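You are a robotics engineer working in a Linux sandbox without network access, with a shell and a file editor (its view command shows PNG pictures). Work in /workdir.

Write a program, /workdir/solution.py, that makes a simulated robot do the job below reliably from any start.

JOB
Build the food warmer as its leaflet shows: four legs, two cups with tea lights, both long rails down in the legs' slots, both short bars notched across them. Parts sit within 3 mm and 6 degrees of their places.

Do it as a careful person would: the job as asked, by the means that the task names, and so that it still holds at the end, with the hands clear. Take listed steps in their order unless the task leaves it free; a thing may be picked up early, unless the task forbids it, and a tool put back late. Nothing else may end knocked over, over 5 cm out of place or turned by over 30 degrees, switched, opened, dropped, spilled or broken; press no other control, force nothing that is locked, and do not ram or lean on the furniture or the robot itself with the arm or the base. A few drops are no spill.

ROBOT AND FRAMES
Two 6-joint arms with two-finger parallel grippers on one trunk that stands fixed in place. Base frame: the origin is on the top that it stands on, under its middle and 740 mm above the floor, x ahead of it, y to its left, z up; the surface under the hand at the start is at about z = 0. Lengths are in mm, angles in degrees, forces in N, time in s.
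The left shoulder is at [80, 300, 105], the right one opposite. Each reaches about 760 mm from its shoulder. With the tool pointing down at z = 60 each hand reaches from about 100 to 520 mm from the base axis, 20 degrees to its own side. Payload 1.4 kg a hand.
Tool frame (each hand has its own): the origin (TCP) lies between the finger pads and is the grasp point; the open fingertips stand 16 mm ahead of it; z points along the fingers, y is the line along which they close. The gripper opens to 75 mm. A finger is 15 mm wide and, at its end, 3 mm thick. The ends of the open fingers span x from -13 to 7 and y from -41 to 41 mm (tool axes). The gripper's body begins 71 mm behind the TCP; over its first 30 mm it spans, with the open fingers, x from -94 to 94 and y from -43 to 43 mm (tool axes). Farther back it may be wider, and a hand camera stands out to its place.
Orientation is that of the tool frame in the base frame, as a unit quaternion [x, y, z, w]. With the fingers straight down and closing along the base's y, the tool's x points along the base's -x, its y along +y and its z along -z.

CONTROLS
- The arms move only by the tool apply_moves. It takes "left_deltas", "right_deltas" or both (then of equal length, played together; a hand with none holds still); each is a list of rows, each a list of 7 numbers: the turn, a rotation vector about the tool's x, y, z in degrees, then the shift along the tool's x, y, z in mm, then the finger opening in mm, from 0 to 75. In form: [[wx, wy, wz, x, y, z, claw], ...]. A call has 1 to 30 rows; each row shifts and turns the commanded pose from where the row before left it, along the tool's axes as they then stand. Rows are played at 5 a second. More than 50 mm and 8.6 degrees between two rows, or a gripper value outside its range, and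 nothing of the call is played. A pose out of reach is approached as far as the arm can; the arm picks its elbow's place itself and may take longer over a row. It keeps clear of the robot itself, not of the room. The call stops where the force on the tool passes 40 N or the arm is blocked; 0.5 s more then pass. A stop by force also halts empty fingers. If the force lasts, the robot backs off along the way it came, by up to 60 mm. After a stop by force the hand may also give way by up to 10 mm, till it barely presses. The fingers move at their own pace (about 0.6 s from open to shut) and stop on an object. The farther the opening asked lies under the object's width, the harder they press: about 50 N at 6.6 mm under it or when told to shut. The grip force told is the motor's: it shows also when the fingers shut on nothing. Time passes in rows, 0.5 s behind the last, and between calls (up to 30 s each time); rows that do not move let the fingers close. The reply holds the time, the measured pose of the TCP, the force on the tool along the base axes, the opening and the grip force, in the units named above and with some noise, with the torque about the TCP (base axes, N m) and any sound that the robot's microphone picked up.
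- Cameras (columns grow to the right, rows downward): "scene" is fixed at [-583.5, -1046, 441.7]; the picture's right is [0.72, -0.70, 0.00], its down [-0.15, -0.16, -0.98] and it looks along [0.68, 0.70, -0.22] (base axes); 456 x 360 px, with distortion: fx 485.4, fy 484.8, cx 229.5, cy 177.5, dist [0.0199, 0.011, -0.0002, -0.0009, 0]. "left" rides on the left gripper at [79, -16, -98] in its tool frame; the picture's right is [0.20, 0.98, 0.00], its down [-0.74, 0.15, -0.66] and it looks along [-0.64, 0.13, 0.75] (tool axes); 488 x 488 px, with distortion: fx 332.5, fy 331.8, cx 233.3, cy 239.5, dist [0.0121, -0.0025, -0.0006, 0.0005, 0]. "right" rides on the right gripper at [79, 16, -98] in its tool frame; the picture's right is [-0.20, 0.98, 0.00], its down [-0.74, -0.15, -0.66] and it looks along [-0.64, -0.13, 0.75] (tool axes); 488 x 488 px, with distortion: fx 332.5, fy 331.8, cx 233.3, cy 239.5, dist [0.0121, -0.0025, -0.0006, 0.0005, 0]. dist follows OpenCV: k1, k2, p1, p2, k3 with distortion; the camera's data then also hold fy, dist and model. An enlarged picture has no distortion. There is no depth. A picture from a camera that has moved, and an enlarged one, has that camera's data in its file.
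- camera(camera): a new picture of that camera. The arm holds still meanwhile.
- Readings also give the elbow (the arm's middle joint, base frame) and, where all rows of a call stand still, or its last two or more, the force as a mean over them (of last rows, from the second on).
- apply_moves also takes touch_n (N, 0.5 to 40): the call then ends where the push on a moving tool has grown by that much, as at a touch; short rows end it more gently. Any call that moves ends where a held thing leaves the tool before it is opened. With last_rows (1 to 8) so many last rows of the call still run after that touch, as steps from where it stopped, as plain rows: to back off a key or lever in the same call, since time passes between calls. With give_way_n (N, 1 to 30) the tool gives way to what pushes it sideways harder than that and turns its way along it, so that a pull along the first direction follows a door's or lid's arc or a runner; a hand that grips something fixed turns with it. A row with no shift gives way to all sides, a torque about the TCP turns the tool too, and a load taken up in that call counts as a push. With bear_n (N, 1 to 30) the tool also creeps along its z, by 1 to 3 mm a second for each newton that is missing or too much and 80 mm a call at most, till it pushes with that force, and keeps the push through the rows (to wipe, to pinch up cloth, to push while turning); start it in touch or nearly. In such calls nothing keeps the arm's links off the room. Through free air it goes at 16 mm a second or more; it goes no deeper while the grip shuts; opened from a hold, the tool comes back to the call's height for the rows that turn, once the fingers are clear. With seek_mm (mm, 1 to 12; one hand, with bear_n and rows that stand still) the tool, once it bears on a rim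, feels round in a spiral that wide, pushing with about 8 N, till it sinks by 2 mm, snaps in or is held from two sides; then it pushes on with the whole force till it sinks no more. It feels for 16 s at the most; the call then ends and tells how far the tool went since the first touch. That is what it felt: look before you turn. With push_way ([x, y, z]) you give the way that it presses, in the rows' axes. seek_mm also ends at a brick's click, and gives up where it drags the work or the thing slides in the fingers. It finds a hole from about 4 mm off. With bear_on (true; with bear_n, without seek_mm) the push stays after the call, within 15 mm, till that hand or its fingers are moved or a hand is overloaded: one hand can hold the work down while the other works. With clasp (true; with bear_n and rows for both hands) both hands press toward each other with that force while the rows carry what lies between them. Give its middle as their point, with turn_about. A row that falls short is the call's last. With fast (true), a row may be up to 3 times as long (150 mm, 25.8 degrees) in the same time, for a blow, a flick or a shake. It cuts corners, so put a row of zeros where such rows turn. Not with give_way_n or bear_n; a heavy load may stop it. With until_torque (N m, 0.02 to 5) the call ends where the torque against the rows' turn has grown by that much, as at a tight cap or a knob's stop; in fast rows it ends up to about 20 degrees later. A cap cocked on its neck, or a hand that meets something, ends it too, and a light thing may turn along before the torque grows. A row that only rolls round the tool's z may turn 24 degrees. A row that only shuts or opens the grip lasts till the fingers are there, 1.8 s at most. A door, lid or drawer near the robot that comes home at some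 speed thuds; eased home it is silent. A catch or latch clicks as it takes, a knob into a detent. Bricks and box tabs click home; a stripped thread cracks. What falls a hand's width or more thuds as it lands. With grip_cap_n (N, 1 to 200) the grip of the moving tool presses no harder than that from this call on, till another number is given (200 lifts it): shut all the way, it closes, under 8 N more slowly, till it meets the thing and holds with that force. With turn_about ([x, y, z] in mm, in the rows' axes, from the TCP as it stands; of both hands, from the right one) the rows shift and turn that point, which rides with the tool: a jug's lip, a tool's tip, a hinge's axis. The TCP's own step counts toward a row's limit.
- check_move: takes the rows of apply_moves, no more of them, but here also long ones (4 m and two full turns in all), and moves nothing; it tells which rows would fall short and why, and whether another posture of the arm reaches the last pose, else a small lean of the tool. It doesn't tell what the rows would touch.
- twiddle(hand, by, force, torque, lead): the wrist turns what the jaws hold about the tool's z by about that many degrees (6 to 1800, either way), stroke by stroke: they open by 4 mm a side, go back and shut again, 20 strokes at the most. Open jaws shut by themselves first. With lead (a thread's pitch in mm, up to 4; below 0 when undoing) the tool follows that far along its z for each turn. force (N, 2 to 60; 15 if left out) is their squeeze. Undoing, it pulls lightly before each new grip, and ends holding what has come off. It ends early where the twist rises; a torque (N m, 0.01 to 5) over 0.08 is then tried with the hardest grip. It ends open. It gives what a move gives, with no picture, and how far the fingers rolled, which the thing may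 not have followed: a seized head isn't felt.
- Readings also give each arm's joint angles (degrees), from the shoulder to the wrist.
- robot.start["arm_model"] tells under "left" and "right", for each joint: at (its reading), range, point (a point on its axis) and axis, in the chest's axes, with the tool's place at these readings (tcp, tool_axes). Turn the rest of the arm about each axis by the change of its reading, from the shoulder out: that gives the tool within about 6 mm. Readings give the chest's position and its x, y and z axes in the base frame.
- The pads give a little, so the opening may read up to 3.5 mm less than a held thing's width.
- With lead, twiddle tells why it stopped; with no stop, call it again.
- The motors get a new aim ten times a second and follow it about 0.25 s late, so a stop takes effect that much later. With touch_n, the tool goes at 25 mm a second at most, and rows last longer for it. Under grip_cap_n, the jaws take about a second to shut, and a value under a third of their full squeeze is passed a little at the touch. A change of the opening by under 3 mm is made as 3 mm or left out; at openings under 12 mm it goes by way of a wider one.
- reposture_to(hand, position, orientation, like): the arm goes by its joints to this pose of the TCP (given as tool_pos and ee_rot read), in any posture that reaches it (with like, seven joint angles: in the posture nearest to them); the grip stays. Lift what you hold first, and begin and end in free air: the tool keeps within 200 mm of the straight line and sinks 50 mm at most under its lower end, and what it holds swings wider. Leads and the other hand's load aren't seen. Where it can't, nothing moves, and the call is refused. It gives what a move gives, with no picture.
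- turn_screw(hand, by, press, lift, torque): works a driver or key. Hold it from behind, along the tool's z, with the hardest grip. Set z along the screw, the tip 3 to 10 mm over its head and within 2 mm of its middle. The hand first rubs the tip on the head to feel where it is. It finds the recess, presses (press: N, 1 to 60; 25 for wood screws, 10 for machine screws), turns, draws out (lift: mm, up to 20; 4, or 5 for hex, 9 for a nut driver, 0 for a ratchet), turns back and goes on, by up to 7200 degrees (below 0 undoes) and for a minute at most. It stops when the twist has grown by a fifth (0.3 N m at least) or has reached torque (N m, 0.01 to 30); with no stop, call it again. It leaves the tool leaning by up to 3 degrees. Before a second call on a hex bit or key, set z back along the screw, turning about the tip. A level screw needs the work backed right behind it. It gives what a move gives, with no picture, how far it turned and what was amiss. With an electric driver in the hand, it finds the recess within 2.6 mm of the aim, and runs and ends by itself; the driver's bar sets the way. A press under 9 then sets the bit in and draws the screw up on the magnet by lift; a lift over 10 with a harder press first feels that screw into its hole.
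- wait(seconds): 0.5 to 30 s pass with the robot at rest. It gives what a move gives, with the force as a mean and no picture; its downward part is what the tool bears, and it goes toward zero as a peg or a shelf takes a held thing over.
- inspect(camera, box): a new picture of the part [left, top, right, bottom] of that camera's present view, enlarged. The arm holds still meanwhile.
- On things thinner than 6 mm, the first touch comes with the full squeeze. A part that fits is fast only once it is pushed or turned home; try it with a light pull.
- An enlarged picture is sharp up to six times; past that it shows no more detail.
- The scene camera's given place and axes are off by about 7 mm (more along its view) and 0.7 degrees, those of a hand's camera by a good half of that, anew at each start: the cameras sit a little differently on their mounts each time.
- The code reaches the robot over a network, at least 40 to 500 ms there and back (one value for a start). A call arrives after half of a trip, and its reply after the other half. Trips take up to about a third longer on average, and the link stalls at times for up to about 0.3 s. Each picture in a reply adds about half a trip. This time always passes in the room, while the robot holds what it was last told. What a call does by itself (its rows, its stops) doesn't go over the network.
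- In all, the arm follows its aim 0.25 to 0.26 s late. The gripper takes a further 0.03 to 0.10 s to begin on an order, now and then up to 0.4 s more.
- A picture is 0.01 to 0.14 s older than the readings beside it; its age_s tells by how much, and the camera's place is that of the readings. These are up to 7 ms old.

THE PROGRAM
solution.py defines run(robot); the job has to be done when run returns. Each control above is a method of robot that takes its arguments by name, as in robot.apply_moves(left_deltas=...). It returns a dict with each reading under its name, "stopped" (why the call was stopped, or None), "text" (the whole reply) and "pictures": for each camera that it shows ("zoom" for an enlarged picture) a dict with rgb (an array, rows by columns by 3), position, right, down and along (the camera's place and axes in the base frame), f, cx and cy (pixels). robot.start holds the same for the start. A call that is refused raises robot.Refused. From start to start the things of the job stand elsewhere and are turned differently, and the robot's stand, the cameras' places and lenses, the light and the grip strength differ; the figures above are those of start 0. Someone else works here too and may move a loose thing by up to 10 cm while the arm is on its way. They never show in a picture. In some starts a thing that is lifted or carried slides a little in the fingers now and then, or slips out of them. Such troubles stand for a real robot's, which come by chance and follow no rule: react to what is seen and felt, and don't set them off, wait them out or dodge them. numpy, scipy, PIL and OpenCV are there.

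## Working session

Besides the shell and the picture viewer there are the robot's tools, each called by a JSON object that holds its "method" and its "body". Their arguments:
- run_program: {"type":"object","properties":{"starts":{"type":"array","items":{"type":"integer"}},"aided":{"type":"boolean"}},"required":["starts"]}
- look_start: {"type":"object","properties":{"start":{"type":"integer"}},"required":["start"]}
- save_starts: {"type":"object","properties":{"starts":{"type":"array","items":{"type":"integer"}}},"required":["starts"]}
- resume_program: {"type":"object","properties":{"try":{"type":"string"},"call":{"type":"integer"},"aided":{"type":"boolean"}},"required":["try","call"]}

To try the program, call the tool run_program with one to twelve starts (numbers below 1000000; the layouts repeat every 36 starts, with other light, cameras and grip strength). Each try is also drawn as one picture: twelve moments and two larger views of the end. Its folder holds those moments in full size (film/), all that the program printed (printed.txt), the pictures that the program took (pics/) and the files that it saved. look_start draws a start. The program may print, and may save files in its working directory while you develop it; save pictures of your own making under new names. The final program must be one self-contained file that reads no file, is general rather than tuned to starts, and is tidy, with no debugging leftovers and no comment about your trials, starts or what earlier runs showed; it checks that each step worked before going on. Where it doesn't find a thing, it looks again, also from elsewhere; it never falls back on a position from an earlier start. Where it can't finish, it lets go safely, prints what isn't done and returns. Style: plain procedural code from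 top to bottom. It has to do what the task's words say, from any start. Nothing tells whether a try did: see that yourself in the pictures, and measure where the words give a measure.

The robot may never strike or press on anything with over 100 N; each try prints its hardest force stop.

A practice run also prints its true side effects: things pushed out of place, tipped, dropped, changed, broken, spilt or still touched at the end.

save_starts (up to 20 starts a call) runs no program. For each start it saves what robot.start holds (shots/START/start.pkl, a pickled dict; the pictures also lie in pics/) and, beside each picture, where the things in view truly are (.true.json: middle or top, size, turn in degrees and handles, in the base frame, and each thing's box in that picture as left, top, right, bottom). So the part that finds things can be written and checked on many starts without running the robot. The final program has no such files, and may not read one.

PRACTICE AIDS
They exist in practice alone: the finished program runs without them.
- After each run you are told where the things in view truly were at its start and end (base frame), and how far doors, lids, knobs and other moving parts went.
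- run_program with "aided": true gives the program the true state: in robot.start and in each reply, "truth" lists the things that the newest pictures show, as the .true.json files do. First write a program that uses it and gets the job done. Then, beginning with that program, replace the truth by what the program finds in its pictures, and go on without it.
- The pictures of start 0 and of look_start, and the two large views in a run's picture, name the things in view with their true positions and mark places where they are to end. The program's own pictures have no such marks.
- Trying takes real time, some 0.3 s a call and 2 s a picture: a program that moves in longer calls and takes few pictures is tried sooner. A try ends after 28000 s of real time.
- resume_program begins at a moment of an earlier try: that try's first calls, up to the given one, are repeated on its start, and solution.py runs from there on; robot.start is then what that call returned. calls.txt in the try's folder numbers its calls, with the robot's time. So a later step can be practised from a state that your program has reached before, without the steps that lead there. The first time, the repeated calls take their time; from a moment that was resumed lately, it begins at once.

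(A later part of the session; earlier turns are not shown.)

```bash
cd /workdir && ls && wc -l src/*.py && ls runs | tail -5
```

```text
exp
pics
runs
shots
solution.py
src
src_021
src_022
src_024
src_026
start0
tools
  167 src/a_geometry.py
  102 src/b_models.py
  192 src/c_fit.py
  129 src/d_arm.py
   77 src/e_room.py
  218 src/f_find.py
  256 src/g_plan.py
  169 src/h_move.py
  226 src/i_look.py
  381 src/j_work.py
 1917 total
026_start21
026_start22
026_start4
026_start8
026_start9
```

```bash
cd /workdir && cat src/g_plan.py src/e_room.py
```

```text
# ---------------------------------------------------------------- planning

# The leaflet's order, with each part's place on the base.
PLACES = ([("cup", shift(x, 0, 13)) for x in (40, -40)] + [("light", shift(x, 0, 18)) for x in (40, -40)]
          + [("leg", shift(x, y, 13)) for x, y in np.multiply(CORNERS, (90, 56))]
          + [("rail", shift(0, y, 82.5)) for y in (56, -56)] + [("bar", shift(x, 0, 82.5) @ turn(2, 90)) for x in (42, -42)])
PLACES_OF = {kind: [place for place, (other, _) in enumerate(PLACES) if other == kind] for kind, _ in PLACES}
# How far above its place a part meets each rim that it has to pass, and at what height it is let go.
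GATES = dict(cup=(6.1,), light=(15,), leg=(22,), rail=(14, 4), bar=(24, 11.6))
LET_GO = dict(cup=0, light=3, leg=0, rail=0, bar=0)
# The points of a part at which another kind of part carries it.
BEARINGS = {("light", "cup"): [(0, 0, 0)], ("rail", "leg"): [(90, 0, 8), (-90, 0, 8)], ("bar", "rail"): [(56, 0, 12), (-56, 0, 12)]}
PAD, SPARE, SPOTS = np.array([-2, 0, 9]), 20, (-62, -24, -12, 0, 12, 24, 62)
SYMMETRY = {kind: turn(2, np.arange(0, 360, 15)) if SIZE[kind][3] else HALF_TURN for kind in GATES}
LANDMARKS = [(x, y, z) for x in (-90, -40, 0, 40, 90) for y in (-56, 0, 56) for z in (13, 35) if z < 20 or abs(x * y) > 5000]
TRUNK = [block(np.eye(4), 0, 0, 60, 48), block(turn(1, -14), 0, 0, 700, 30)]
TRUNK += [block(shift(60, 300 * side, 0), 0, 0, 150, 55) for side in (1, -1)]


def grasp(frame, tilt):
    """The tool's pose with its pads at a frame, closing along the frame's y and tilted about it from straight down."""
    return frame @ turn(1, -tilt) @ TOOL_DOWN @ shift(*-PAD)


def tip_grasp(frame, tilt):
    """The same, but with the lowest corner of the fingertips level with the frame."""
    tool = grasp(np.eye(4), tilt)
    return frame @ shift(0, 0, -at(tool, [(7, 0, 16), (-13, 0, 16), (-35, 0, -12)])[:, 2].min()) @ tool


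def upright_grasps(kind):
    """The ways to hold a part from above: the tool's pose in its frame, and what speaks against it."""
    found = []
    if kind in ("cup", "light"):
        for tilt in range(-21, 50, 7):
            found.append((tip_grasp(shift(0, 0, 8 if kind == "cup" else 14), tilt), abs(tilt - 12) / 30))
    if kind == "leg":
        for z, yaw, tilt in itertools.product((56, 68), (0, 90), range(-20, 70, 8)):
            found.append((grasp(shift(0, 0, z) @ turn(2, yaw), tilt), abs(tilt - 14) / 30 + (z > 60) + max(tilt - 35, 0) / 6))
    if kind in ("rail", "bar"):
        for x, tilt in itertools.product(SPOTS, range(-35, 60, 7)):
            end_unseen = tilt < (SIZE[kind][0] + x - 50) / 2
            found.append((tip_grasp(shift(x, 0, 14), tilt), abs(tilt - 20) / 30 + abs(x + 18) / 30 + 2 * (abs(x) > 30) + 2 * end_unseen))
    return [np.array(column) for column in zip(*found)]


GRASPS = {kind: upright_grasps(kind) for kind in GATES}


def extent(kind, direction):
    """How thick a part is along a direction of its own frame."""
    half_x, half_y, height, radius = SIZE[kind]
    return np.abs(direction) @ (2 * half_x, 2 * half_y, height) + 2 * radius * norm(direction[:2])


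def makeshift_grasps(kind, pose):
    """The ways to pick up a part that has fallen over."""
    up, is_round = pose[2, :3], SIZE[kind][3] > 0
    upturned = is_round and up[2] < -0.7
    along = np.eye(3)[0 if upturned or kind in ("rail", "bar") else 2]
    up = unit(up - along * (up @ along))
    if upturned or not is_round:
        up = np.sign(up) * np.eye(3)[np.abs(up).argmax()]
    level = shift(0, 0, SIZE[kind][2] / 2)
    level[:3, :3] = np.c_[along, np.cross(up, along), up]
    depth = min(extent(kind, up) / 2, 8)
    spots = [0] if is_round else [x for x in SPOTS if abs(x) < extent(kind, along) / 2 - 9]
    found = [(tip_grasp(level @ spin @ shift(x, 0, -share * depth), tilt), abs(tilt - 7) / 30 + abs(x) / 25 + 4 * (1 - share))
             for spin, x, share, tilt in itertools.product(SYMMETRY[kind] if upturned else HALF_TURN, spots, (1, 0.3), range(-49, 50, 7))]
    return [np.array(column) for column in zip(*found)]


def rested(kind, pose):
    """A measured pose with two likely errors taken out: a small roll about the part's length, and a part sunk into the table."""
    axis, centre = 2 if kind == "leg" else 0, shift(0, 0, SIZE[kind][2] / 2)
    if not SIZE[kind][3] and abs(pose[2, axis]) < 0.75:
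        roll = (np.degrees(np.arctan2(pose[2, (axis + 2) % 3], pose[2, (axis + 1) % 3])) + 45) % 90 - 45
        pose = pose @ centre @ turn(axis, roll * (abs(roll) < 10)) @ inv(centre)
    return shift(0, 0, max(-lowest(kind, pose), 0)) @ pose


def spare_for(pose):
    """How much wider than a part the fingers open. One that lies may have little room around it, and cannot topple."""
    return SPARE if tilt_of(pose) < 40 else 12


def obstacles(hand, apart_from=None):
    """All that an arm has to keep clear of."""
    base, other = base_pose(), OTHER[hand]
    resting = angles(other) if other in state["held"] else parked(other)
    blocks = TRUNK + [block(shift(740, 0, 0), 50, 900, 900)]
    blocks += [block(shift(*point - (0, 0, 45)), 0, 0, 90, 55) for point in arm_balls(other, resting)[0]]
    blocks += [block(true_pose(other, resting) @ shift(0, 0, -170), 95, 55, 186), part_block("base", base)]
    blocks += [block(base @ shift(x, y, 0), 14, 14, 35) for x, y in np.multiply(CORNERS, (90, 56))]
    blocks += [part_block(part["kind"], pose_of(part)) for part in state["parts"]
               if part is not apart_from and part is not state["held"].get(hand)]
    return blocks + state["racks"] + state["fixtures"]


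def loose(kind):
    return [part for part in of_kind(kind) if "place" not in part]


def pose_of(part):
    for hand, held in state["held"].items():
        if part is held:
            return true_pose(hand) @ part["in_hand"]
    return base_pose() @ part["on_base"] if "place" in part else part["pose"]


def posture_costs(hand, tools, lift, slack=0):
    """The joint angles for poses of the tool, and what speaks against them: joints near their ends (also after a lift),
    a long reach, and likeness to what has been tried in vain."""
    joints = readings_for(hand, tools)
    room = np.minimum(joint_room(joints), joint_room(readings_for(hand, lift @ tools))) + slack
    costs = np.where(room > 1, (5 / room.clip(1)) ** 2 + (joints[:, 4] / 50) ** 2 + (joints[:, 5] / 110) ** 2, np.inf)
    reach = norm(tools[:, :2, 3] - (60, 300 * SIDE[hand]), axis=1)
    costs += (-35 - joints[:, 2]).clip(0) / 6 + ((reach - 520).clip(0) / 25) ** 2
    return joints, costs + sum(3 / (1 + (norm(joints - tried, axis=1) / 20) ** 2) for arm, tried in state["tried"] if arm == hand)


def reach_costs(hand, poses, grasps, opening, blocks, slack=0):
    """What speaks against each grasp of a part, and which of these poses of it suits that grasp best."""
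    joints, costs = posture_costs(hand, (poses[:, None] @ grasps).reshape(-1, 4, 4), shift(0, 0, 30), slack)
    good = costs < np.inf
    if good.any():
        gaps, lows = clearance(hand, joints[good], hand_balls(hand, opening), blocks)
        body = lows[:, :BODY_BALLS].min(1)
        gaps = np.minimum(gaps, np.minimum(body - 6, lows.min(1) + 5)) + 1.5 * slack
        costs[good] += (30 - clearance(hand, joints[good], hand_balls(hand, opening), TRUNK)[0]).clip(0) / 5
        costs[good] += np.where(gaps > 2, 20 / gaps.clip(1) + (40 - body).clip(0) / 8, np.inf)
    costs = costs.reshape(len(poses), -1)
    return costs.min(0), poses[costs.argmin(0)]


def seat_of(place):
    """A place's pose on the base, moved along with the parts that carry it."""
    kind, seat = PLACES[place]
    spots, moves = [], []
    for part in on_warmer():
        nominal = PLACES[part["place"]][1]
        for spot in at(seat, BEARINGS.get((kind, part["kind"]), np.zeros((0, 3)))):
            if distance(spot, part_block(part["kind"], nominal)) < 5:
                spots.append(spot)
                moves.append(at(part["on_base"] @ inv(nominal), spot) - spot)
    if not spots:
        return seat
    moves = np.array(moves) @ seat[:3, :3]
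    spread = at(inv(seat), spots)[:, 0]
    return seat @ shift(*moves.mean(0)[:2], 0) @ turn(2, np.degrees(spread @ moves[:, 1] / (spread @ spread + 1)))


def landmarks_seen(hand, tools):
    """How many landmarks of the base a hand's camera has in its picture at each of these poses of the tool."""
    local = at(inv(tools @ state["mount"][hand]) @ base_pose(), LANDMARKS)
    return (np.abs(local[..., :2]).max(-1) < 0.68 * local[..., 2]).sum(-1)


def place_costs(hand, part, place, grasps, slack=0):
    kind = part["kind"]
    poses = shift(0, 0, 1.6 * LET_GO[kind]) @ base_pose() @ seat_of(place) @ SYMMETRY[kind]
    costs, poses = reach_costs(hand, poses, grasps, extent(kind, grasps[0, :3, 1]) + 10, obstacles(hand, part), slack)
    costs += 10 / (1 + landmarks_seen(hand, shift(0, 0, GATES[kind][0] + 10) @ poses @ grasps))
    return np.where(np.abs(grasps[:, 2, 1]) < 0.3, costs, np.inf), shift(0, 0, -1.6 * LET_GO[kind]) @ poses


def ball_gaps(first, first_sizes, second, second_sizes):
    """How near two sets of balls come to each other, for each of many positions."""
    return (norm(first[..., None, :] - second[..., None, :, :], axis=-1) - first_sizes[:, None] - second_sizes).min((-1, -2))


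def hand_over_plan(giver, part, in_hand, wishes):
    """The cost of passing a part to the other hand in the air, the giver's joint angles and the taker's grasp.
    The wishes tell what speaks against each upright grasp for the taker."""
    kind, taker, random = part["kind"], OTHER[giver], state["random"]
    grasps = (SYMMETRY[kind][:, None] @ GRASPS[kind][0]).reshape(-1, 4, 4)
    own, other = hand_balls(giver, extent(kind, in_hand[1, :3]) + 6), hand_balls(taker, extent(kind, grasps[0, :3, 1]) + SPARE)
    gaps = np.min([ball_gaps(at(in_hand @ shift(0, 0, up) @ grasps, other[:, :3]), other[:, 3], own[:, :3], own[:, 3])
                   for up in (0, 25)], 0)
    costs = np.where(gaps > 3, np.tile(wishes, len(SYMMETRY[kind])) + 30 / gaps.clip(1), np.inf)
    chosen = np.argsort(costs)[:40]
    poses = shift(*random.uniform((200, -90, 150), (430, 90, 320), (2000, 3)).T)
    poses[:, :3, :3] = Rotation.from_quat(random.normal(size=(2000, 4))).as_matrix()
    poses = poses[poses[:, 2, 2] > -0.2]
    giving, giver_costs = posture_costs(giver, poses @ inv(in_hand), np.eye(4))
    poses, giving, giver_costs = (values[giver_costs < 8] for values in (poses, giving, giver_costs))
    lifts = np.repeat(shift(*60 * poses[:, :3, 2].T), len(chosen), 0)
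    taking, totals = posture_costs(taker, (poses[:, None] @ grasps[chosen]).reshape(-1, 4, 4), lifts)
    totals += (giver_costs[:, None] + costs[chosen]).ravel()
    fixed = [part_block(thing["kind"], pose_of(thing)) for thing in state["parts"] if thing is not part] + state["fixtures"]
    for index in np.argsort(totals)[:min(60, (totals < np.inf).sum())]:
        arms = [(giver, giving[index // len(chosen)], own), (taker, taking[index], other)]
        links_apart = ball_gaps(*arm_balls(*arms[0][:2]), *arm_balls(*arms[1][:2]))
        clear = [clearance(hand, joints[None], balls, fixed) for hand, joints, balls in arms]
        if links_apart > 60 and all(gaps[0] > 30 and lows.min() > 70 for gaps, lows in clear):
            return totals[index], arms[0][1], grasps[chosen[index % len(chosen)]]
    return np.inf, None, None


def taker_wishes(hand, part, places):
    grasps, drawbacks = GRASPS[part["kind"]]
    return drawbacks + np.min([place_costs(hand, part, place, grasps)[0] for place in places], 0).clip(max=30)


def cost_of(plan):
    return plan[0]


def choose_job(places):
    """The part, hand, pose of the part and grasp that suit the most awkward of these places best, and that place.
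    Where no hand can well bring a part there by itself, the job may be to pass it to the other hand."""
    kind = PLACES[places[0]][0]
    jobs, detours = {place: [] for place in places}, []
    in_the_way = [part for part in loose(kind) if distance(middle(kind, part["pose"]), block(base_pose(), 112, 80, 150)) < 5]
    for part, hand in itertools.product(in_the_way or loose(kind), SIDE):
        part["pose"] = rested(kind, part["pose"])
        upright = tilt_of(part["pose"]) < 40
        grasps, drawbacks = GRASPS[kind] if upright else makeshift_grasps(kind, part["pose"])
        costs, poses = reach_costs(hand, part["pose"] @ (SYMMETRY[kind] if upright else np.eye(4)[None]), grasps,
                                   extent(kind, grasps[0, :3, 1]) + spare_for(part["pose"]), obstacles(hand, part))
        costs += drawbacks
        detours += [(costs[i], part, hand, poses[i], grasps[i]) for i in np.argsort(costs)[:40]]
        for place in places:
            total = costs + place_costs(hand, part, place, grasps)[0]
            best = total.argmin()
            jobs[place] += [(total[best], part, hand, poses[best], grasps[best], place)] * int(total[best] < np.inf)
    job, planned = max((min(found, key=cost_of) for found in jobs.values() if found), key=cost_of, default=(np.inf,)), 0
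    dbg.say("jobs", kind, [(min(f, key=cost_of)[2], p, round(min(f, key=cost_of)[0], 1)) for p, f in jobs.items() if f])  #DBG
    for cost, part, hand, pose, tool in sorted(detours, key=cost_of):
        if cost + 13 < job[0] and planned < 12:
            cost += 6 + hand_over_plan(hand, part, inv(tool), taker_wishes(OTHER[hand], part, places))[0]
            job, planned = min(job, (cost, part, hand, pose, tool, OTHER[hand]), key=cost_of), planned + (cost < np.inf)
    if len(job) > 1 and job[5] in SIDE: dbg.say("detours", kind, [(job[2], round(job[0], 1))])  #DBG
    return job[1:]


def drag_plans(hand, part):
    """Ways to drag a part to where it can be gripped: the cost, hand, part, the tool's pose on the part, and the shift."""
    kind, pose, blocks = part["kind"], part["pose"], obstacles(hand, part)
    balls, ends = part_balls(kind, pose), np.concatenate([rim(length, 0, 16) for length in (35, 65, 100)])
    swept = balls[:, :3] + ends[:, None, None] * np.linspace(0, 1, 9)[:, None, None]
    gaps = np.min([distance(swept, other) - balls[:, 3] for other in blocks], 0).min(-1)
    centre = middle(kind, pose)[:2]
    top = shift(*centre, balls[norm(balls[:, :2] - centre, axis=1) < 18, 2:].sum(1).max())
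    presses = np.array([tip_grasp(top @ turn(2, yaw), tilt) for yaw in range(0, 360, 30) for tilt in range(-14, 43, 14)])
    grasps, plans = GRASPS[kind][0] if tilt_of(pose) < 40 else makeshift_grasps(kind, pose)[0], []
    for end in ends[gaps.min(1) > min(gaps[0, 0], 3) - 3]:
        way = shift(*end)
        costs = sum(reach_costs(hand, moved[None], presses, 0, blocks)[0] for moved in (np.eye(4), way))
        grip = min(reach_costs(either, (way @ pose)[None], grasps, extent(kind, grasps[0, :3, 1]) + 30,
                               obstacles(either, part))[0].min() for either in SIDE)
        if costs.min() + grip < np.inf:
            plans.append((costs.min() + grip + norm(end) / 20, hand, part, inv(pose) @ presses[costs.argmin()], way))
    return plans


# ---------------------------------------------------------------- keeping clear

SIZE = dict(base=(112, 80, 13, 0), cup=(0, 0, 20, 23.5), light=(0, 0, 24, 19), leg=(9, 9, 88, 0),
            rail=(112, 3, 24, 0), bar=(80, 3, 24, 0))
BODY_BALLS = 37


def block(pose, half_x, half_y, height, radius=0):
    """An obstacle that stands on a pose: a box, grown sideways by a radius."""
    return inv(pose @ shift(0, 0, height / 2)), np.array([half_x, half_y, height / 2]), radius


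def part_block(kind, pose):
    return block(pose, *SIZE[kind])


def distance(points, obstacle):
    frame, half, radius = obstacle
    x, y, z = np.moveaxis(np.maximum(np.abs(at(frame, points)) - half, 0), -1, 0)
    return np.hypot(np.maximum(np.hypot(x, y) - radius, 0), z)


def hand_balls(hand, opening):
    """Balls (x, y, z, radius) that fill the fingers, the gripper and its camera, in the tool frame."""
    balls = [(x, y, -71, 10) for x in np.linspace(-86, 0, 6) for y in np.linspace(-34, 34, 5)]
    balls += [(-44, 0, z, 32) for z in (-100, -130, -160)] + [(x, -8 * SIDE[hand], -118, 12) for x in (10, 30, 50)]
    balls.append((86, -16 * SIDE[hand], -112, 26))
    for z, back, radius in ((14.5, -13, 1.5), (9, -18, 2), (3, -23, 2.7), (-4, -29, 3.5), (-12, -35, 4.7), (-22, -46, 6.5),
                            (-34, -60, 9), (-50, -94, 11.5)):
        for x in np.linspace(back + radius, 7.5 - radius, 6):
            balls += [(x, s * (opening / 2 + radius), z, radius) for s in (1, -1)]
    return np.array(balls)


def part_balls(kind, pose):
    half_x, half_y, height, radius = SIZE[kind]
    flat = rim(radius - 8, 0, 8)[:, :2] if radius else [(x, 0) for x in np.linspace(half_y - half_x, half_x - half_y, half_x // 4)]
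    size = 8 if radius else half_y
    points = [(x, y, z) for x, y in flat for z in np.linspace(size, height - size, height // 10)]
    return np.c_[at(pose, points), np.full(len(points), size)]


def arm_balls(hand, joints):
    """Balls along an arm's links, from the middle of the upper arm to the wrist, for each row of joint angles."""
    elbow, wrist, root, _ = links(hand, joints)
    points = np.concatenate([at(elbow, [(0, 0, -100), (0, 0, -50), (0, 0, 0)]),
                             at(elbow, [(x, 0, 60) for x in (50, 100, 150, 200, 245)]),
                             at(root, [(-40, 0, 30), (0, 0, 0), (0, 0, 55)])], -2)
    return points, np.full(points.shape[-2], 42)


def clearance(hand, joints, balls, obstacles):
    """For each row of joint readings: how far arm and balls stay from the obstacles, and how low each ball gets."""
    foot, offsets, _ = arm_errors(hand)
    arm, sizes = arm_balls(hand, joints + offsets)
    points = np.concatenate([at(true_pose(hand, joints), balls[:, :3]), at(foot, arm)], 1)
    sizes = np.r_[balls[:, 3], sizes]
    gaps = np.full(len(joints), 100.0)
    middle = points[:, :len(balls)].mean(1)
    reach = (norm(points[0, :len(balls)] - middle[0], axis=1) + balls[:, 3]).max()
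    for obstacle in obstacles:
        gaps = np.minimum(gaps, (distance(points[:, len(balls):], obstacle) - sizes[len(balls):]).min(1))
        near = distance(middle, obstacle) < reach + 30
        gaps[near] = np.minimum(gaps[near], (distance(points[near], obstacle) - sizes).min(1))
    return gaps, (points[..., 2] - sizes)[:, :len(balls)]


def raised(hand, joints, heights):
    """The joint angles with the tool higher by each of these heights, leaning outward where the wrist needs it."""
    poses = shift(0, 0, np.asarray(heights, float)) @ forward(hand, joints)
    for _ in range(5):
        angles = inverse(hand, poses)
        lean = 0.45 * np.maximum(angles[:, 3] - max(HIGHEST[3] - 3, joints[3]), 0)
        poses[:, :3, :3] = (turn(2, angles[:, 0]) @ turn(1, -lean) @ turn(2, -angles[:, 0]) @ poses)[:, :3, :3]
    return inverse(hand, poses).clip(LOWEST, HIGHEST)
```

```bash
cd /workdir && cat src/j_work.py
```

```text
# ---------------------------------------------------------------- taking and putting

# How well a part has to be lined up over a rim, and how far it can be off once it sits: along and about x, y and z.
LEEWAY = dict(cup=(0.6, 0.6, 2, 2, 2, 20), light=(0.8, 0.8, 2, 2.5, 2.5, 20), leg=(0.6, 0.6, 2, 1.5, 1.5, 1.7),
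              rail=(1.4, 0.7, 2, 2, 0.8, 0.4), bar=(1, 1, 2, 2, 1.2, 0.8))
PLAY = dict(cup=(0.6, 0.6, 0.3, 0.3, 0.3, 0.1), light=(1.2, 1.2, 0.3, 0.3, 0.3, 0.1), leg=(0.4, 0.4, 0.15, 0.2, 0.2, 1),
            rail=(0.8, 0.5, 0.2, 2, 0.1, 0.3), bar=(0.8, 0.8, 0.2, 2, 0.15, 0.5))
GRIP = dict(cup=25, light=15, leg=200, rail=200, bar=200)
HOVER, UP, PATIENCE = 4.5, np.array([0, 0, 1.0]), 30
RUBS = ((0, 0, 0), (2.5, 0, 1), (-2.5, 0, -1), (0, 2.5, 1), (0, -2.5, -1))


def line_up(hand, tool, leeway, tries=16):
    """Settles the tool at a pose, judged by the error at its pads."""
    goal = readings_for(hand, tool)
    settle(hand, goal, slopes_of(hand, goal, shift(*PAD)) / np.c_[[2, 1.2, 1.5, 1.5, 3, 1.5]] / leeway, tries)


def approach(hand, part, grasp, opening, way=UP):
    """Brings a hand over a part and measures that from near by. Tells whether it lies as was planned for."""
    kind, planned = part["kind"], part["pose"]
    tool = planned @ grasp
    state["tried"].append((hand, readings_for(hand, tool)))
    over = middle(kind, planned) @ way + min(extent(kind, way @ planned[:3, :3]), SIZE[kind][2] + 25) / 2 + 10
    over -= (at(tool, hand_balls(hand, opening)[BODY_BALLS:, :3]) @ way).min()
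    stands = [shift(*way * (max(over + back * tool[:3, 2] @ way, 0) + up)) @ tool @ shift(0, 0, -back)
              for up in (0, 30) for back in (70, 45, 20)]
    joints = readings_for(hand, np.array(stands))
    gaps = clearance(hand, joints, hand_balls(hand, 75), obstacles(hand, part))[0]
    travel(hand, joints[np.argmax(np.minimum(gaps, 12) + 3 * np.minimum(joint_room(joints), 0))].clip(LOWEST, HIGHEST), 75)
    for spread in (8, 2):
        sight(hand, part, spread)
        change = untwist(inv(planned) @ part["pose"])
        if norm(change[:3]) > 35 or norm(change[3:]) > 15:
            return False
        if spread == 8:
            glide(hand, shift(*over * way) @ part["pose"] @ grasp, claw=opening)
    line_up(hand, shift(*over * way) @ part["pose"] @ grasp, 2)
    return True


def take(hand, part, grasp):
    """Picks a part up, or takes it from the other hand."""
    kind, offered = part["kind"], OTHER[hand] in state["held"]
    width, way = extent(kind, grasp[:3, 1]), part["pose"][:3, 2] if offered else UP
    if not approach(hand, part, grasp, width + (SPARE if offered else spare_for(part["pose"])), way):
        return
    tool = part["pose"] @ grasp
    glide(hand, shift(*way) @ tool, 6)
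    if (at(true_pose(hand), PAD) - at(tool, PAD)) @ way < 5.5:
        line_up(hand, tool, 1, 4)
    if norm(at(true_pose(hand), PAD) - at(tool, PAD)) > 5:
        glide(hand, shift(*way * 40) @ true_pose(hand), 6, free=False)
        forget(part)
        raise RuntimeError(f"something is in the way to a {kind}")
    relax(hand, claw=0, rest=6, grip_cap_n=GRIP[kind])
    dbg.say("gripped", kind, state["opening"][hand])  #DBG
    if not -4 < state["opening"][hand] - width < 2.5:
        withdraw(hand, max(width, state["opening"][hand]), way * 40)
        forget(part)
        raise RuntimeError(f"the fingers missed a {kind}")
    state["held"] = {hand: part}
    part.update(in_hand=inv(grasp), grasp=grasp, width=width, bias=np.zeros(3), tries=0)
    if not offered:
        part["origin"] = part["pose"]
        glide(hand, shift(0, 0, 35) @ true_pose(hand), 4, free=False)


def drag(kind):
    """Drags a part that no hand can get around into the open, by pressing the fingertips on it."""
    plans = [plan for part, hand in itertools.product(loose(kind), SIDE) for plan in drag_plans(hand, part)]
    if not plans:
        for part in loose(kind):
            forget(part)
        raise RuntimeError(f"no {kind} is within reach")
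    _, hand, part, press, way = min(plans, key=cost_of)
    dbg.say("DRAG", kind, hand, way[:3, 3])  #DBG
    park(OTHER[hand])
    if approach(hand, part, press, 0):
        tool = shift(0, 0, -9) @ part["pose"] @ press
        glide(hand, tool, 4, free=False)
        glide(hand, way @ tool, 4, free=False)
        glide(hand, shift(0, 0, 40) @ true_pose(hand), 6, free=False)
        part["pose"] = way @ part["pose"]


def holds(hand):
    return -4 < state["opening"][hand] - state["held"][hand]["width"] < 2.5


def relax(hand, **options):
    """Takes the push out of an arm without moving it."""
    play(hand, state["joints"][hand] + sag_and_drag(hand, angles(hand)[None])[0], **options)


def withdraw(hand, width, way):
    """Opens the fingers a little and draws them away."""
    relax(hand, rest=1)
    play(hand, [], claw=width + 12, rest=4)
    glide(hand, shift(*way) @ true_pose(hand), 6, free=False)


def let_go(hand):
    part = state["held"][hand]
    part["pose"] = pose_of(part)
    del state["held"][hand]
    withdraw(hand, part["width"], UP * (50 if part["kind"] == "leg" else 30))


def put_down(hand):
    """Lets go of a part where it was picked up, or else at a free spot of the table."""
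    part, blocks = state["held"][hand], obstacles(hand)
    kind, origin = part["kind"], part["origin"]
    x, y, yaw = state["random"].uniform((150, -330, 0), (470, 330, 360), (400, 3)).T
    spots = shift(x, y, 0) @ turn(2, yaw)
    spots = np.r_[spots, spots @ shift(*-origin[:2, 3], -lowest(kind, origin)) @ origin]
    points = at(spots, part_balls(kind, np.eye(4))[:, :3])
    gaps = np.min([distance(points, other).min(1) for other in blocks], 0)
    for poses in (origin[None], spots[gaps > min(70, gaps.max() - 15)]):
        costs, poses = reach_costs(hand, poses, inv(part["in_hand"])[None], part["width"] + 12, blocks, slack=3)
        if costs[0] < np.inf:
            tool = poses[0] @ inv(part["in_hand"])
            travel(hand, raised(hand, readings_for(hand, tool).clip(LOWEST, HIGHEST), [45])[0])
            glide(hand, tool, 4, free=False)
            return let_go(hand)
    raise RuntimeError(f"there is no place to put a {kind} down")


def hand_over(giver, places):
    """Passes the held part to the other hand, which takes it the right way up."""
    part, taker = state["held"][giver], OTHER[giver]
    park(taker)
    _, joints, grasp = hand_over_plan(giver, part, part["in_hand"], taker_wishes(taker, part, places))
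    if joints is None:
        put_down(giver)
        raise RuntimeError(f"a {part['kind']} cannot be brought to its place as it was held")
    travel(giver, joints)
    see_held(giver, look_at(giver, part["kind"], pose_of(part)))
    part["pose"], width = pose_of(part), part["width"]
    attempt(take, taker, part, grasp)
    empty = giver if taker in state["held"] else taker
    if empty == giver:
        withdraw(giver, width, -60 * true_pose(giver)[:3, 2])
    else:
        glide(taker, true_pose(taker) @ shift(0, 0, -50), 6, free=False)
    park(empty)


def height_over(hand, seat):
    """How far the higher end of the held part is above its seat."""
    part = state["held"][hand]
    reach = 0.8 * SIZE[part["kind"]][0]
    return at(inv(seat) @ pose_of(part), [(reach, 0, 0), (-reach, 0, 0)])[:, 2].max()


def stroke_model(hand, seat, gate):
    """The joint angles from which the shoulder alone would swing the held part into a gate, and the weights of their errors."""
    part = state["held"][hand]
    goal = readings_for(hand, seat @ shift(0, 0, gate) @ inv(part["in_hand"]))
    slopes = slopes_of(hand, goal, part["in_hand"])
    shoulder = np.eye(6)[1] / slopes[2, 1]
    weights = slopes - np.outer((slopes @ shoulder) * (1, 1, 0, 1, 1, 1), slopes[2])
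    return goal + HOVER * shoulder, weights / np.array(LEEWAY[part["kind"]])[:, None], shoulder


def pass_gate(hand, base, seat, gate):
    """Lines the held part up over a rim and swings it in. Gives the base's pose as last measured, or None if it would not line up."""
    goal, weights, shoulder = stroke_model(hand, base @ seat, gate)
    for _ in range(4):
        if norm(weights @ (angles(hand) - goal)) > 7 and gate == GATES[state["held"][hand]["kind"]][0]:
            glide(hand, true_pose(hand, goal + 13 * shoulder), 6)
            settle(hand, goal + 10 * shoulder, weights / 3.5, 5)
        settle(hand, goal, weights)
        base = measure(hand)
        goal, weights, shoulder = stroke_model(hand, base @ seat, gate)
        dbg.say("hover", weights @ (angles(hand) - goal))  #DBG
        if norm(weights @ (angles(hand) - goal)) < 1.6:
            break
    if norm(weights @ (angles(hand) - goal)) > 4:
        return None
    for push in (3, 6):
        if height_over(hand, base @ seat) > gate - 2:
            lead(hand, [angles(hand) - (height_over(hand, base @ seat) - gate + push) * shoulder], free=False)
            dbg.say("stroke", untwist(inv(base @ seat) @ pose_of(state["held"][hand])))  #DBG
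    return base


def lower(hand, seat, low_enough):
    """Leads the held part down to its seat, and rubs it about where it comes to a stand too high."""
    part = state["held"][hand]
    height, end, stands = height_over(hand, seat), LET_GO[part["kind"]], 0
    while height > end + 1 and stands < (len(RUBS) if height > low_enough else 1):
        x, y, spin = RUBS[stands]
        rubbed = shift(x, y, max(height - 8, end - 3)) @ turn(2, 4 * spin * (part["kind"] == "leg"))
        glide(hand, seat @ rubbed @ inv(part["in_hand"]), 3, free=False)
        height, last = height_over(hand, seat), height
        stands = 0 if height < last - 2 else stands + 1
        dbg.say("down", stands, untwist(inv(seat) @ pose_of(part)))  #DBG


def seat_for(hand, place):
    """The pose on the base in which a hand can bring its part to a place, or None."""
    part = state["held"][hand]
    costs, seats = place_costs(hand, part, place, inv(part["in_hand"])[None], slack=3)
    return inv(base_pose()) @ seats[0] if costs[0] < np.inf else None


def put(hand, place):
    """Sets the held part into its place and checks that it sits."""
    part = state["held"][hand]
    kind, seat = part["kind"], seat_for(hand, place)
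    gate, low_enough = GATES[kind][0], min(GATES[kind][-1] - 2, 6)
    park(OTHER[hand])
    entry = readings_for(hand, base_pose() @ seat @ shift(0, 0, gate) @ inv(part["in_hand"])).clip(LOWEST, HIGHEST)
    state["tried"].append((hand, entry))
    travel(hand, raised(hand, entry, [70 if kind == "leg" else 40])[0])
    if landmarks_seen(hand, true_pose(hand)) < 2:
        see_held(hand, look_at(hand, kind, pose_of(part)))
        if seat_for(hand, place) is None:
            return
        glide(hand, base_pose() @ seat @ shift(0, 0, gate + 20) @ inv(part["in_hand"]))
    state["doubts"][36:, 36:] += np.diag([0.5, 0.5, 0.2]) ** 2
    base = measure(hand)
    for _ in range(4):
        if seat_for(hand, place) is None:
            return
        base = pass_gate(hand, base, seat, gate)
        if base is None:
            break
        lower(hand, base @ seat, low_enough)
        base = measure(hand)
        height = height_over(hand, base @ seat)
        dbg.say("PASSED", kind, gate, "height", height, untwist(inv(base @ seat) @ pose_of(part)))  #DBG
        if norm((inv(base @ seat) @ pose_of(part))[:2, 3]) > max(4.5, gate / 3):
            break
        if height < low_enough:
            let_go(hand)
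            glide(hand, true_pose(hand) @ shift(0, 0, -25), claw=75, free=False)
            return check(hand, part, place)
        gate = min(GATES[kind], key=lambda gate: abs(gate - height))
        if abs(gate - height) < 4:
            # It stands on the rim, which tells how far it was misjudged along the line of sight.
            ray = true_pose(hand)[:3, :3] @ (part["in_hand"][:3, 3] - state["mount"][hand][:3, 3])
            correction = 0.7 * (gate - height) * ray / min(ray[2], -0.6 * norm(ray)) @ true_pose(hand)[:3, :3]
            part.update(bias=part["bias"] + correction, in_hand=shift(*correction) @ part["in_hand"])
        glide(hand, shift(0, 0, gate + HOVER - height) @ true_pose(hand), 3, free=False)
    raise RuntimeError(f"a {kind} does not go in")


def sits(kind, pose, seat, eye):
    """Whether a pose is that of the seat, allowing for an error along the line of sight."""
    offset = min(inv(seat) @ pose @ SYMMETRY[kind], key=lambda offset: norm(untwist(offset)[3:]))
    ends = np.array([(x * SIZE[kind][0], 0, SIZE[kind][2]) for x in (0.7, -0.7)])
    seen = at(offset, ends)
    rays = unit(seen - at(inv(seat), eye))
    depths = (ends - seen)[:, 2:] / rays[:, 2:]
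    return np.abs(depths).max() < 7 and np.abs(seen + depths * rays - ends).max() < 2.7 and norm(untwist(offset)[3:]) < 6


def judge(views, part, place):
    """The pose on the base of a part that sits in this place. If it does not, gives None and measures it as loose."""
    kind, nominal = PLACES[place]
    base = see_base(views, placed(SHAPES[kind][1], base_pose() @ nominal))
    if base is None:
        return None
    seat, others = base @ seat_of(place), solids_near(at(base, nominal[:3, 3]), part)
    bound, _, bound_share = fit(views, SHAPES[kind], [seat], doubt(PLAY[kind]), others)
    guesses = [seat @ shift(0, 0, gate) for gate in GATES[kind]] + list(seat @ ALIKE[kind]) + [part["pose"]]
    free, _, share = fit(views, SHAPES[kind], guesses, doubt((2, 2, 2, 3, 2, 0.1 if SIZE[kind][3] else 2)), others)
    off = untwist(inv(base @ nominal) @ bound)
    dbg.say("CHECK", kind, bound_share, off, "free", share, untwist(inv(base @ nominal) @ free))  #DBG
    if max(share, bound_share) > 0.5 and sits(kind, bound if bound_share > share - 0.02 else free, seat, views[0]["pose"][:3, 3]):
        return nominal @ twist(off * (1, 1, 0, kind in ("rail", "bar"), 0, not SIZE[kind][3]))
    if share > part["share"]:
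        part.update(pose=free, share=share)


def check(hand, part, place):
    """Looks whether a part sits in its place, from the side if it is flat or in doubt. Then it counts as part of the warmer."""
    kind, nominal = PLACES[place]
    target, part["share"] = base_pose() @ nominal, 0
    postures = viewpoints(hand, middle(kind, target), 170, 300, 2, floor=60, across=target[:3, 0])
    for joints in [None] * (kind not in ("rail", "bar") or not postures) + postures:
        if joints is not None:
            travel(hand, joints)
        on_base = judge(look_at(hand, kind, target), part, place)
        if on_base is not None:
            return part.update(place=place, on_base=on_base)
    if part["share"] < 0.55:
        forget(part)
    raise RuntimeError(f"a {kind} does not sit in its place")


def open_places():
    """The places of the first kind of part that is not complete."""
    places = [place for place in range(len(PLACES)) if all(part["place"] != place for part in on_warmer())]
    return [place for place in places if PLACES[place][0] == PLACES[places[0]][0]]


def bring(hand, places):
    """Takes the held part to the place it was meant for or to another, passes it on, or puts it back for a new grip."""
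    part = state["held"][hand]
    part["tries"] += 1
    if part["tries"] > 3:
        return put_down(hand)
    for place in sorted(places, key=lambda place: place != part["meant_for"]):
        if part["meant_for"] != OTHER[hand] and seat_for(hand, place) is not None:
            return put(hand, place)
    hand_over(hand, places)


def after_slip(hand, places):
    """Looks whether a part that left the fingers has dropped into its place. Otherwise it has to be found anew."""
    part = state["held"][hand]
    part["pose"] = pose_of(part)
    del state["held"][hand]
    park(hand)
    target = middle(part["kind"], part["pose"])
    for place in places:
        if norm((target - at(base_pose(), PLACES[place][1][:3, 3]))[:2]) < 25:
            for joints in viewpoints(hand, target, 170, 350, 1, floor=60):
                travel(hand, joints, 75)
                return check(hand, part, place)
    forget(part)


def next_step(places):
    kind = PLACES[places[0]][0]
    for hand in state["held"]:
        if not holds(hand):
            return after_slip(hand, places)
    for hand in list(state["adrift"]):
        park(hand)
    if "base" in state["last_seen"]:
        return look_for("base")
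    for hand in state["held"]:
        return bring(hand, places)
    if missing(kind):
        look_for(kind)
    job = choose_job(places)
    if not job:
        return drag(kind)
    part, hand, part["pose"], grasp, part["meant_for"] = job
    park(OTHER[hand])
    take(hand, part, grasp)


def attempt(step, *arguments):
    """Runs a step, and tells of any trouble."""
    try:
        step(*arguments)
    except (RuntimeError, state["robot"].Refused) as trouble:
        print(trouble)
        dbg.say("TROUBLE", trouble)  #DBG


def work():
    steps = 0
    while open_places() and steps < PATIENCE:
        dbg.checkpoint()  #DBG
        done = len(on_warmer())
        attempt(next_step, open_places())
        steps += 1
        if len(on_warmer()) > done:
            steps, state["tried"] = 0, []
    for hand in SIDE:
        if hand in state["held"]:
            attempt(put_down, hand)
        if hand in state["held"]:
            attempt(let_go, hand)
        attempt(park, hand)
    left_over = [kind for place, (kind, _) in enumerate(PLACES) if all(part["place"] != place for part in on_warmer())]
    print("Not in place: " + ", ".join(left_over) if left_over else "The food warmer is built.")


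def run(robot):
    begin(robot)
    survey()
    work()
```

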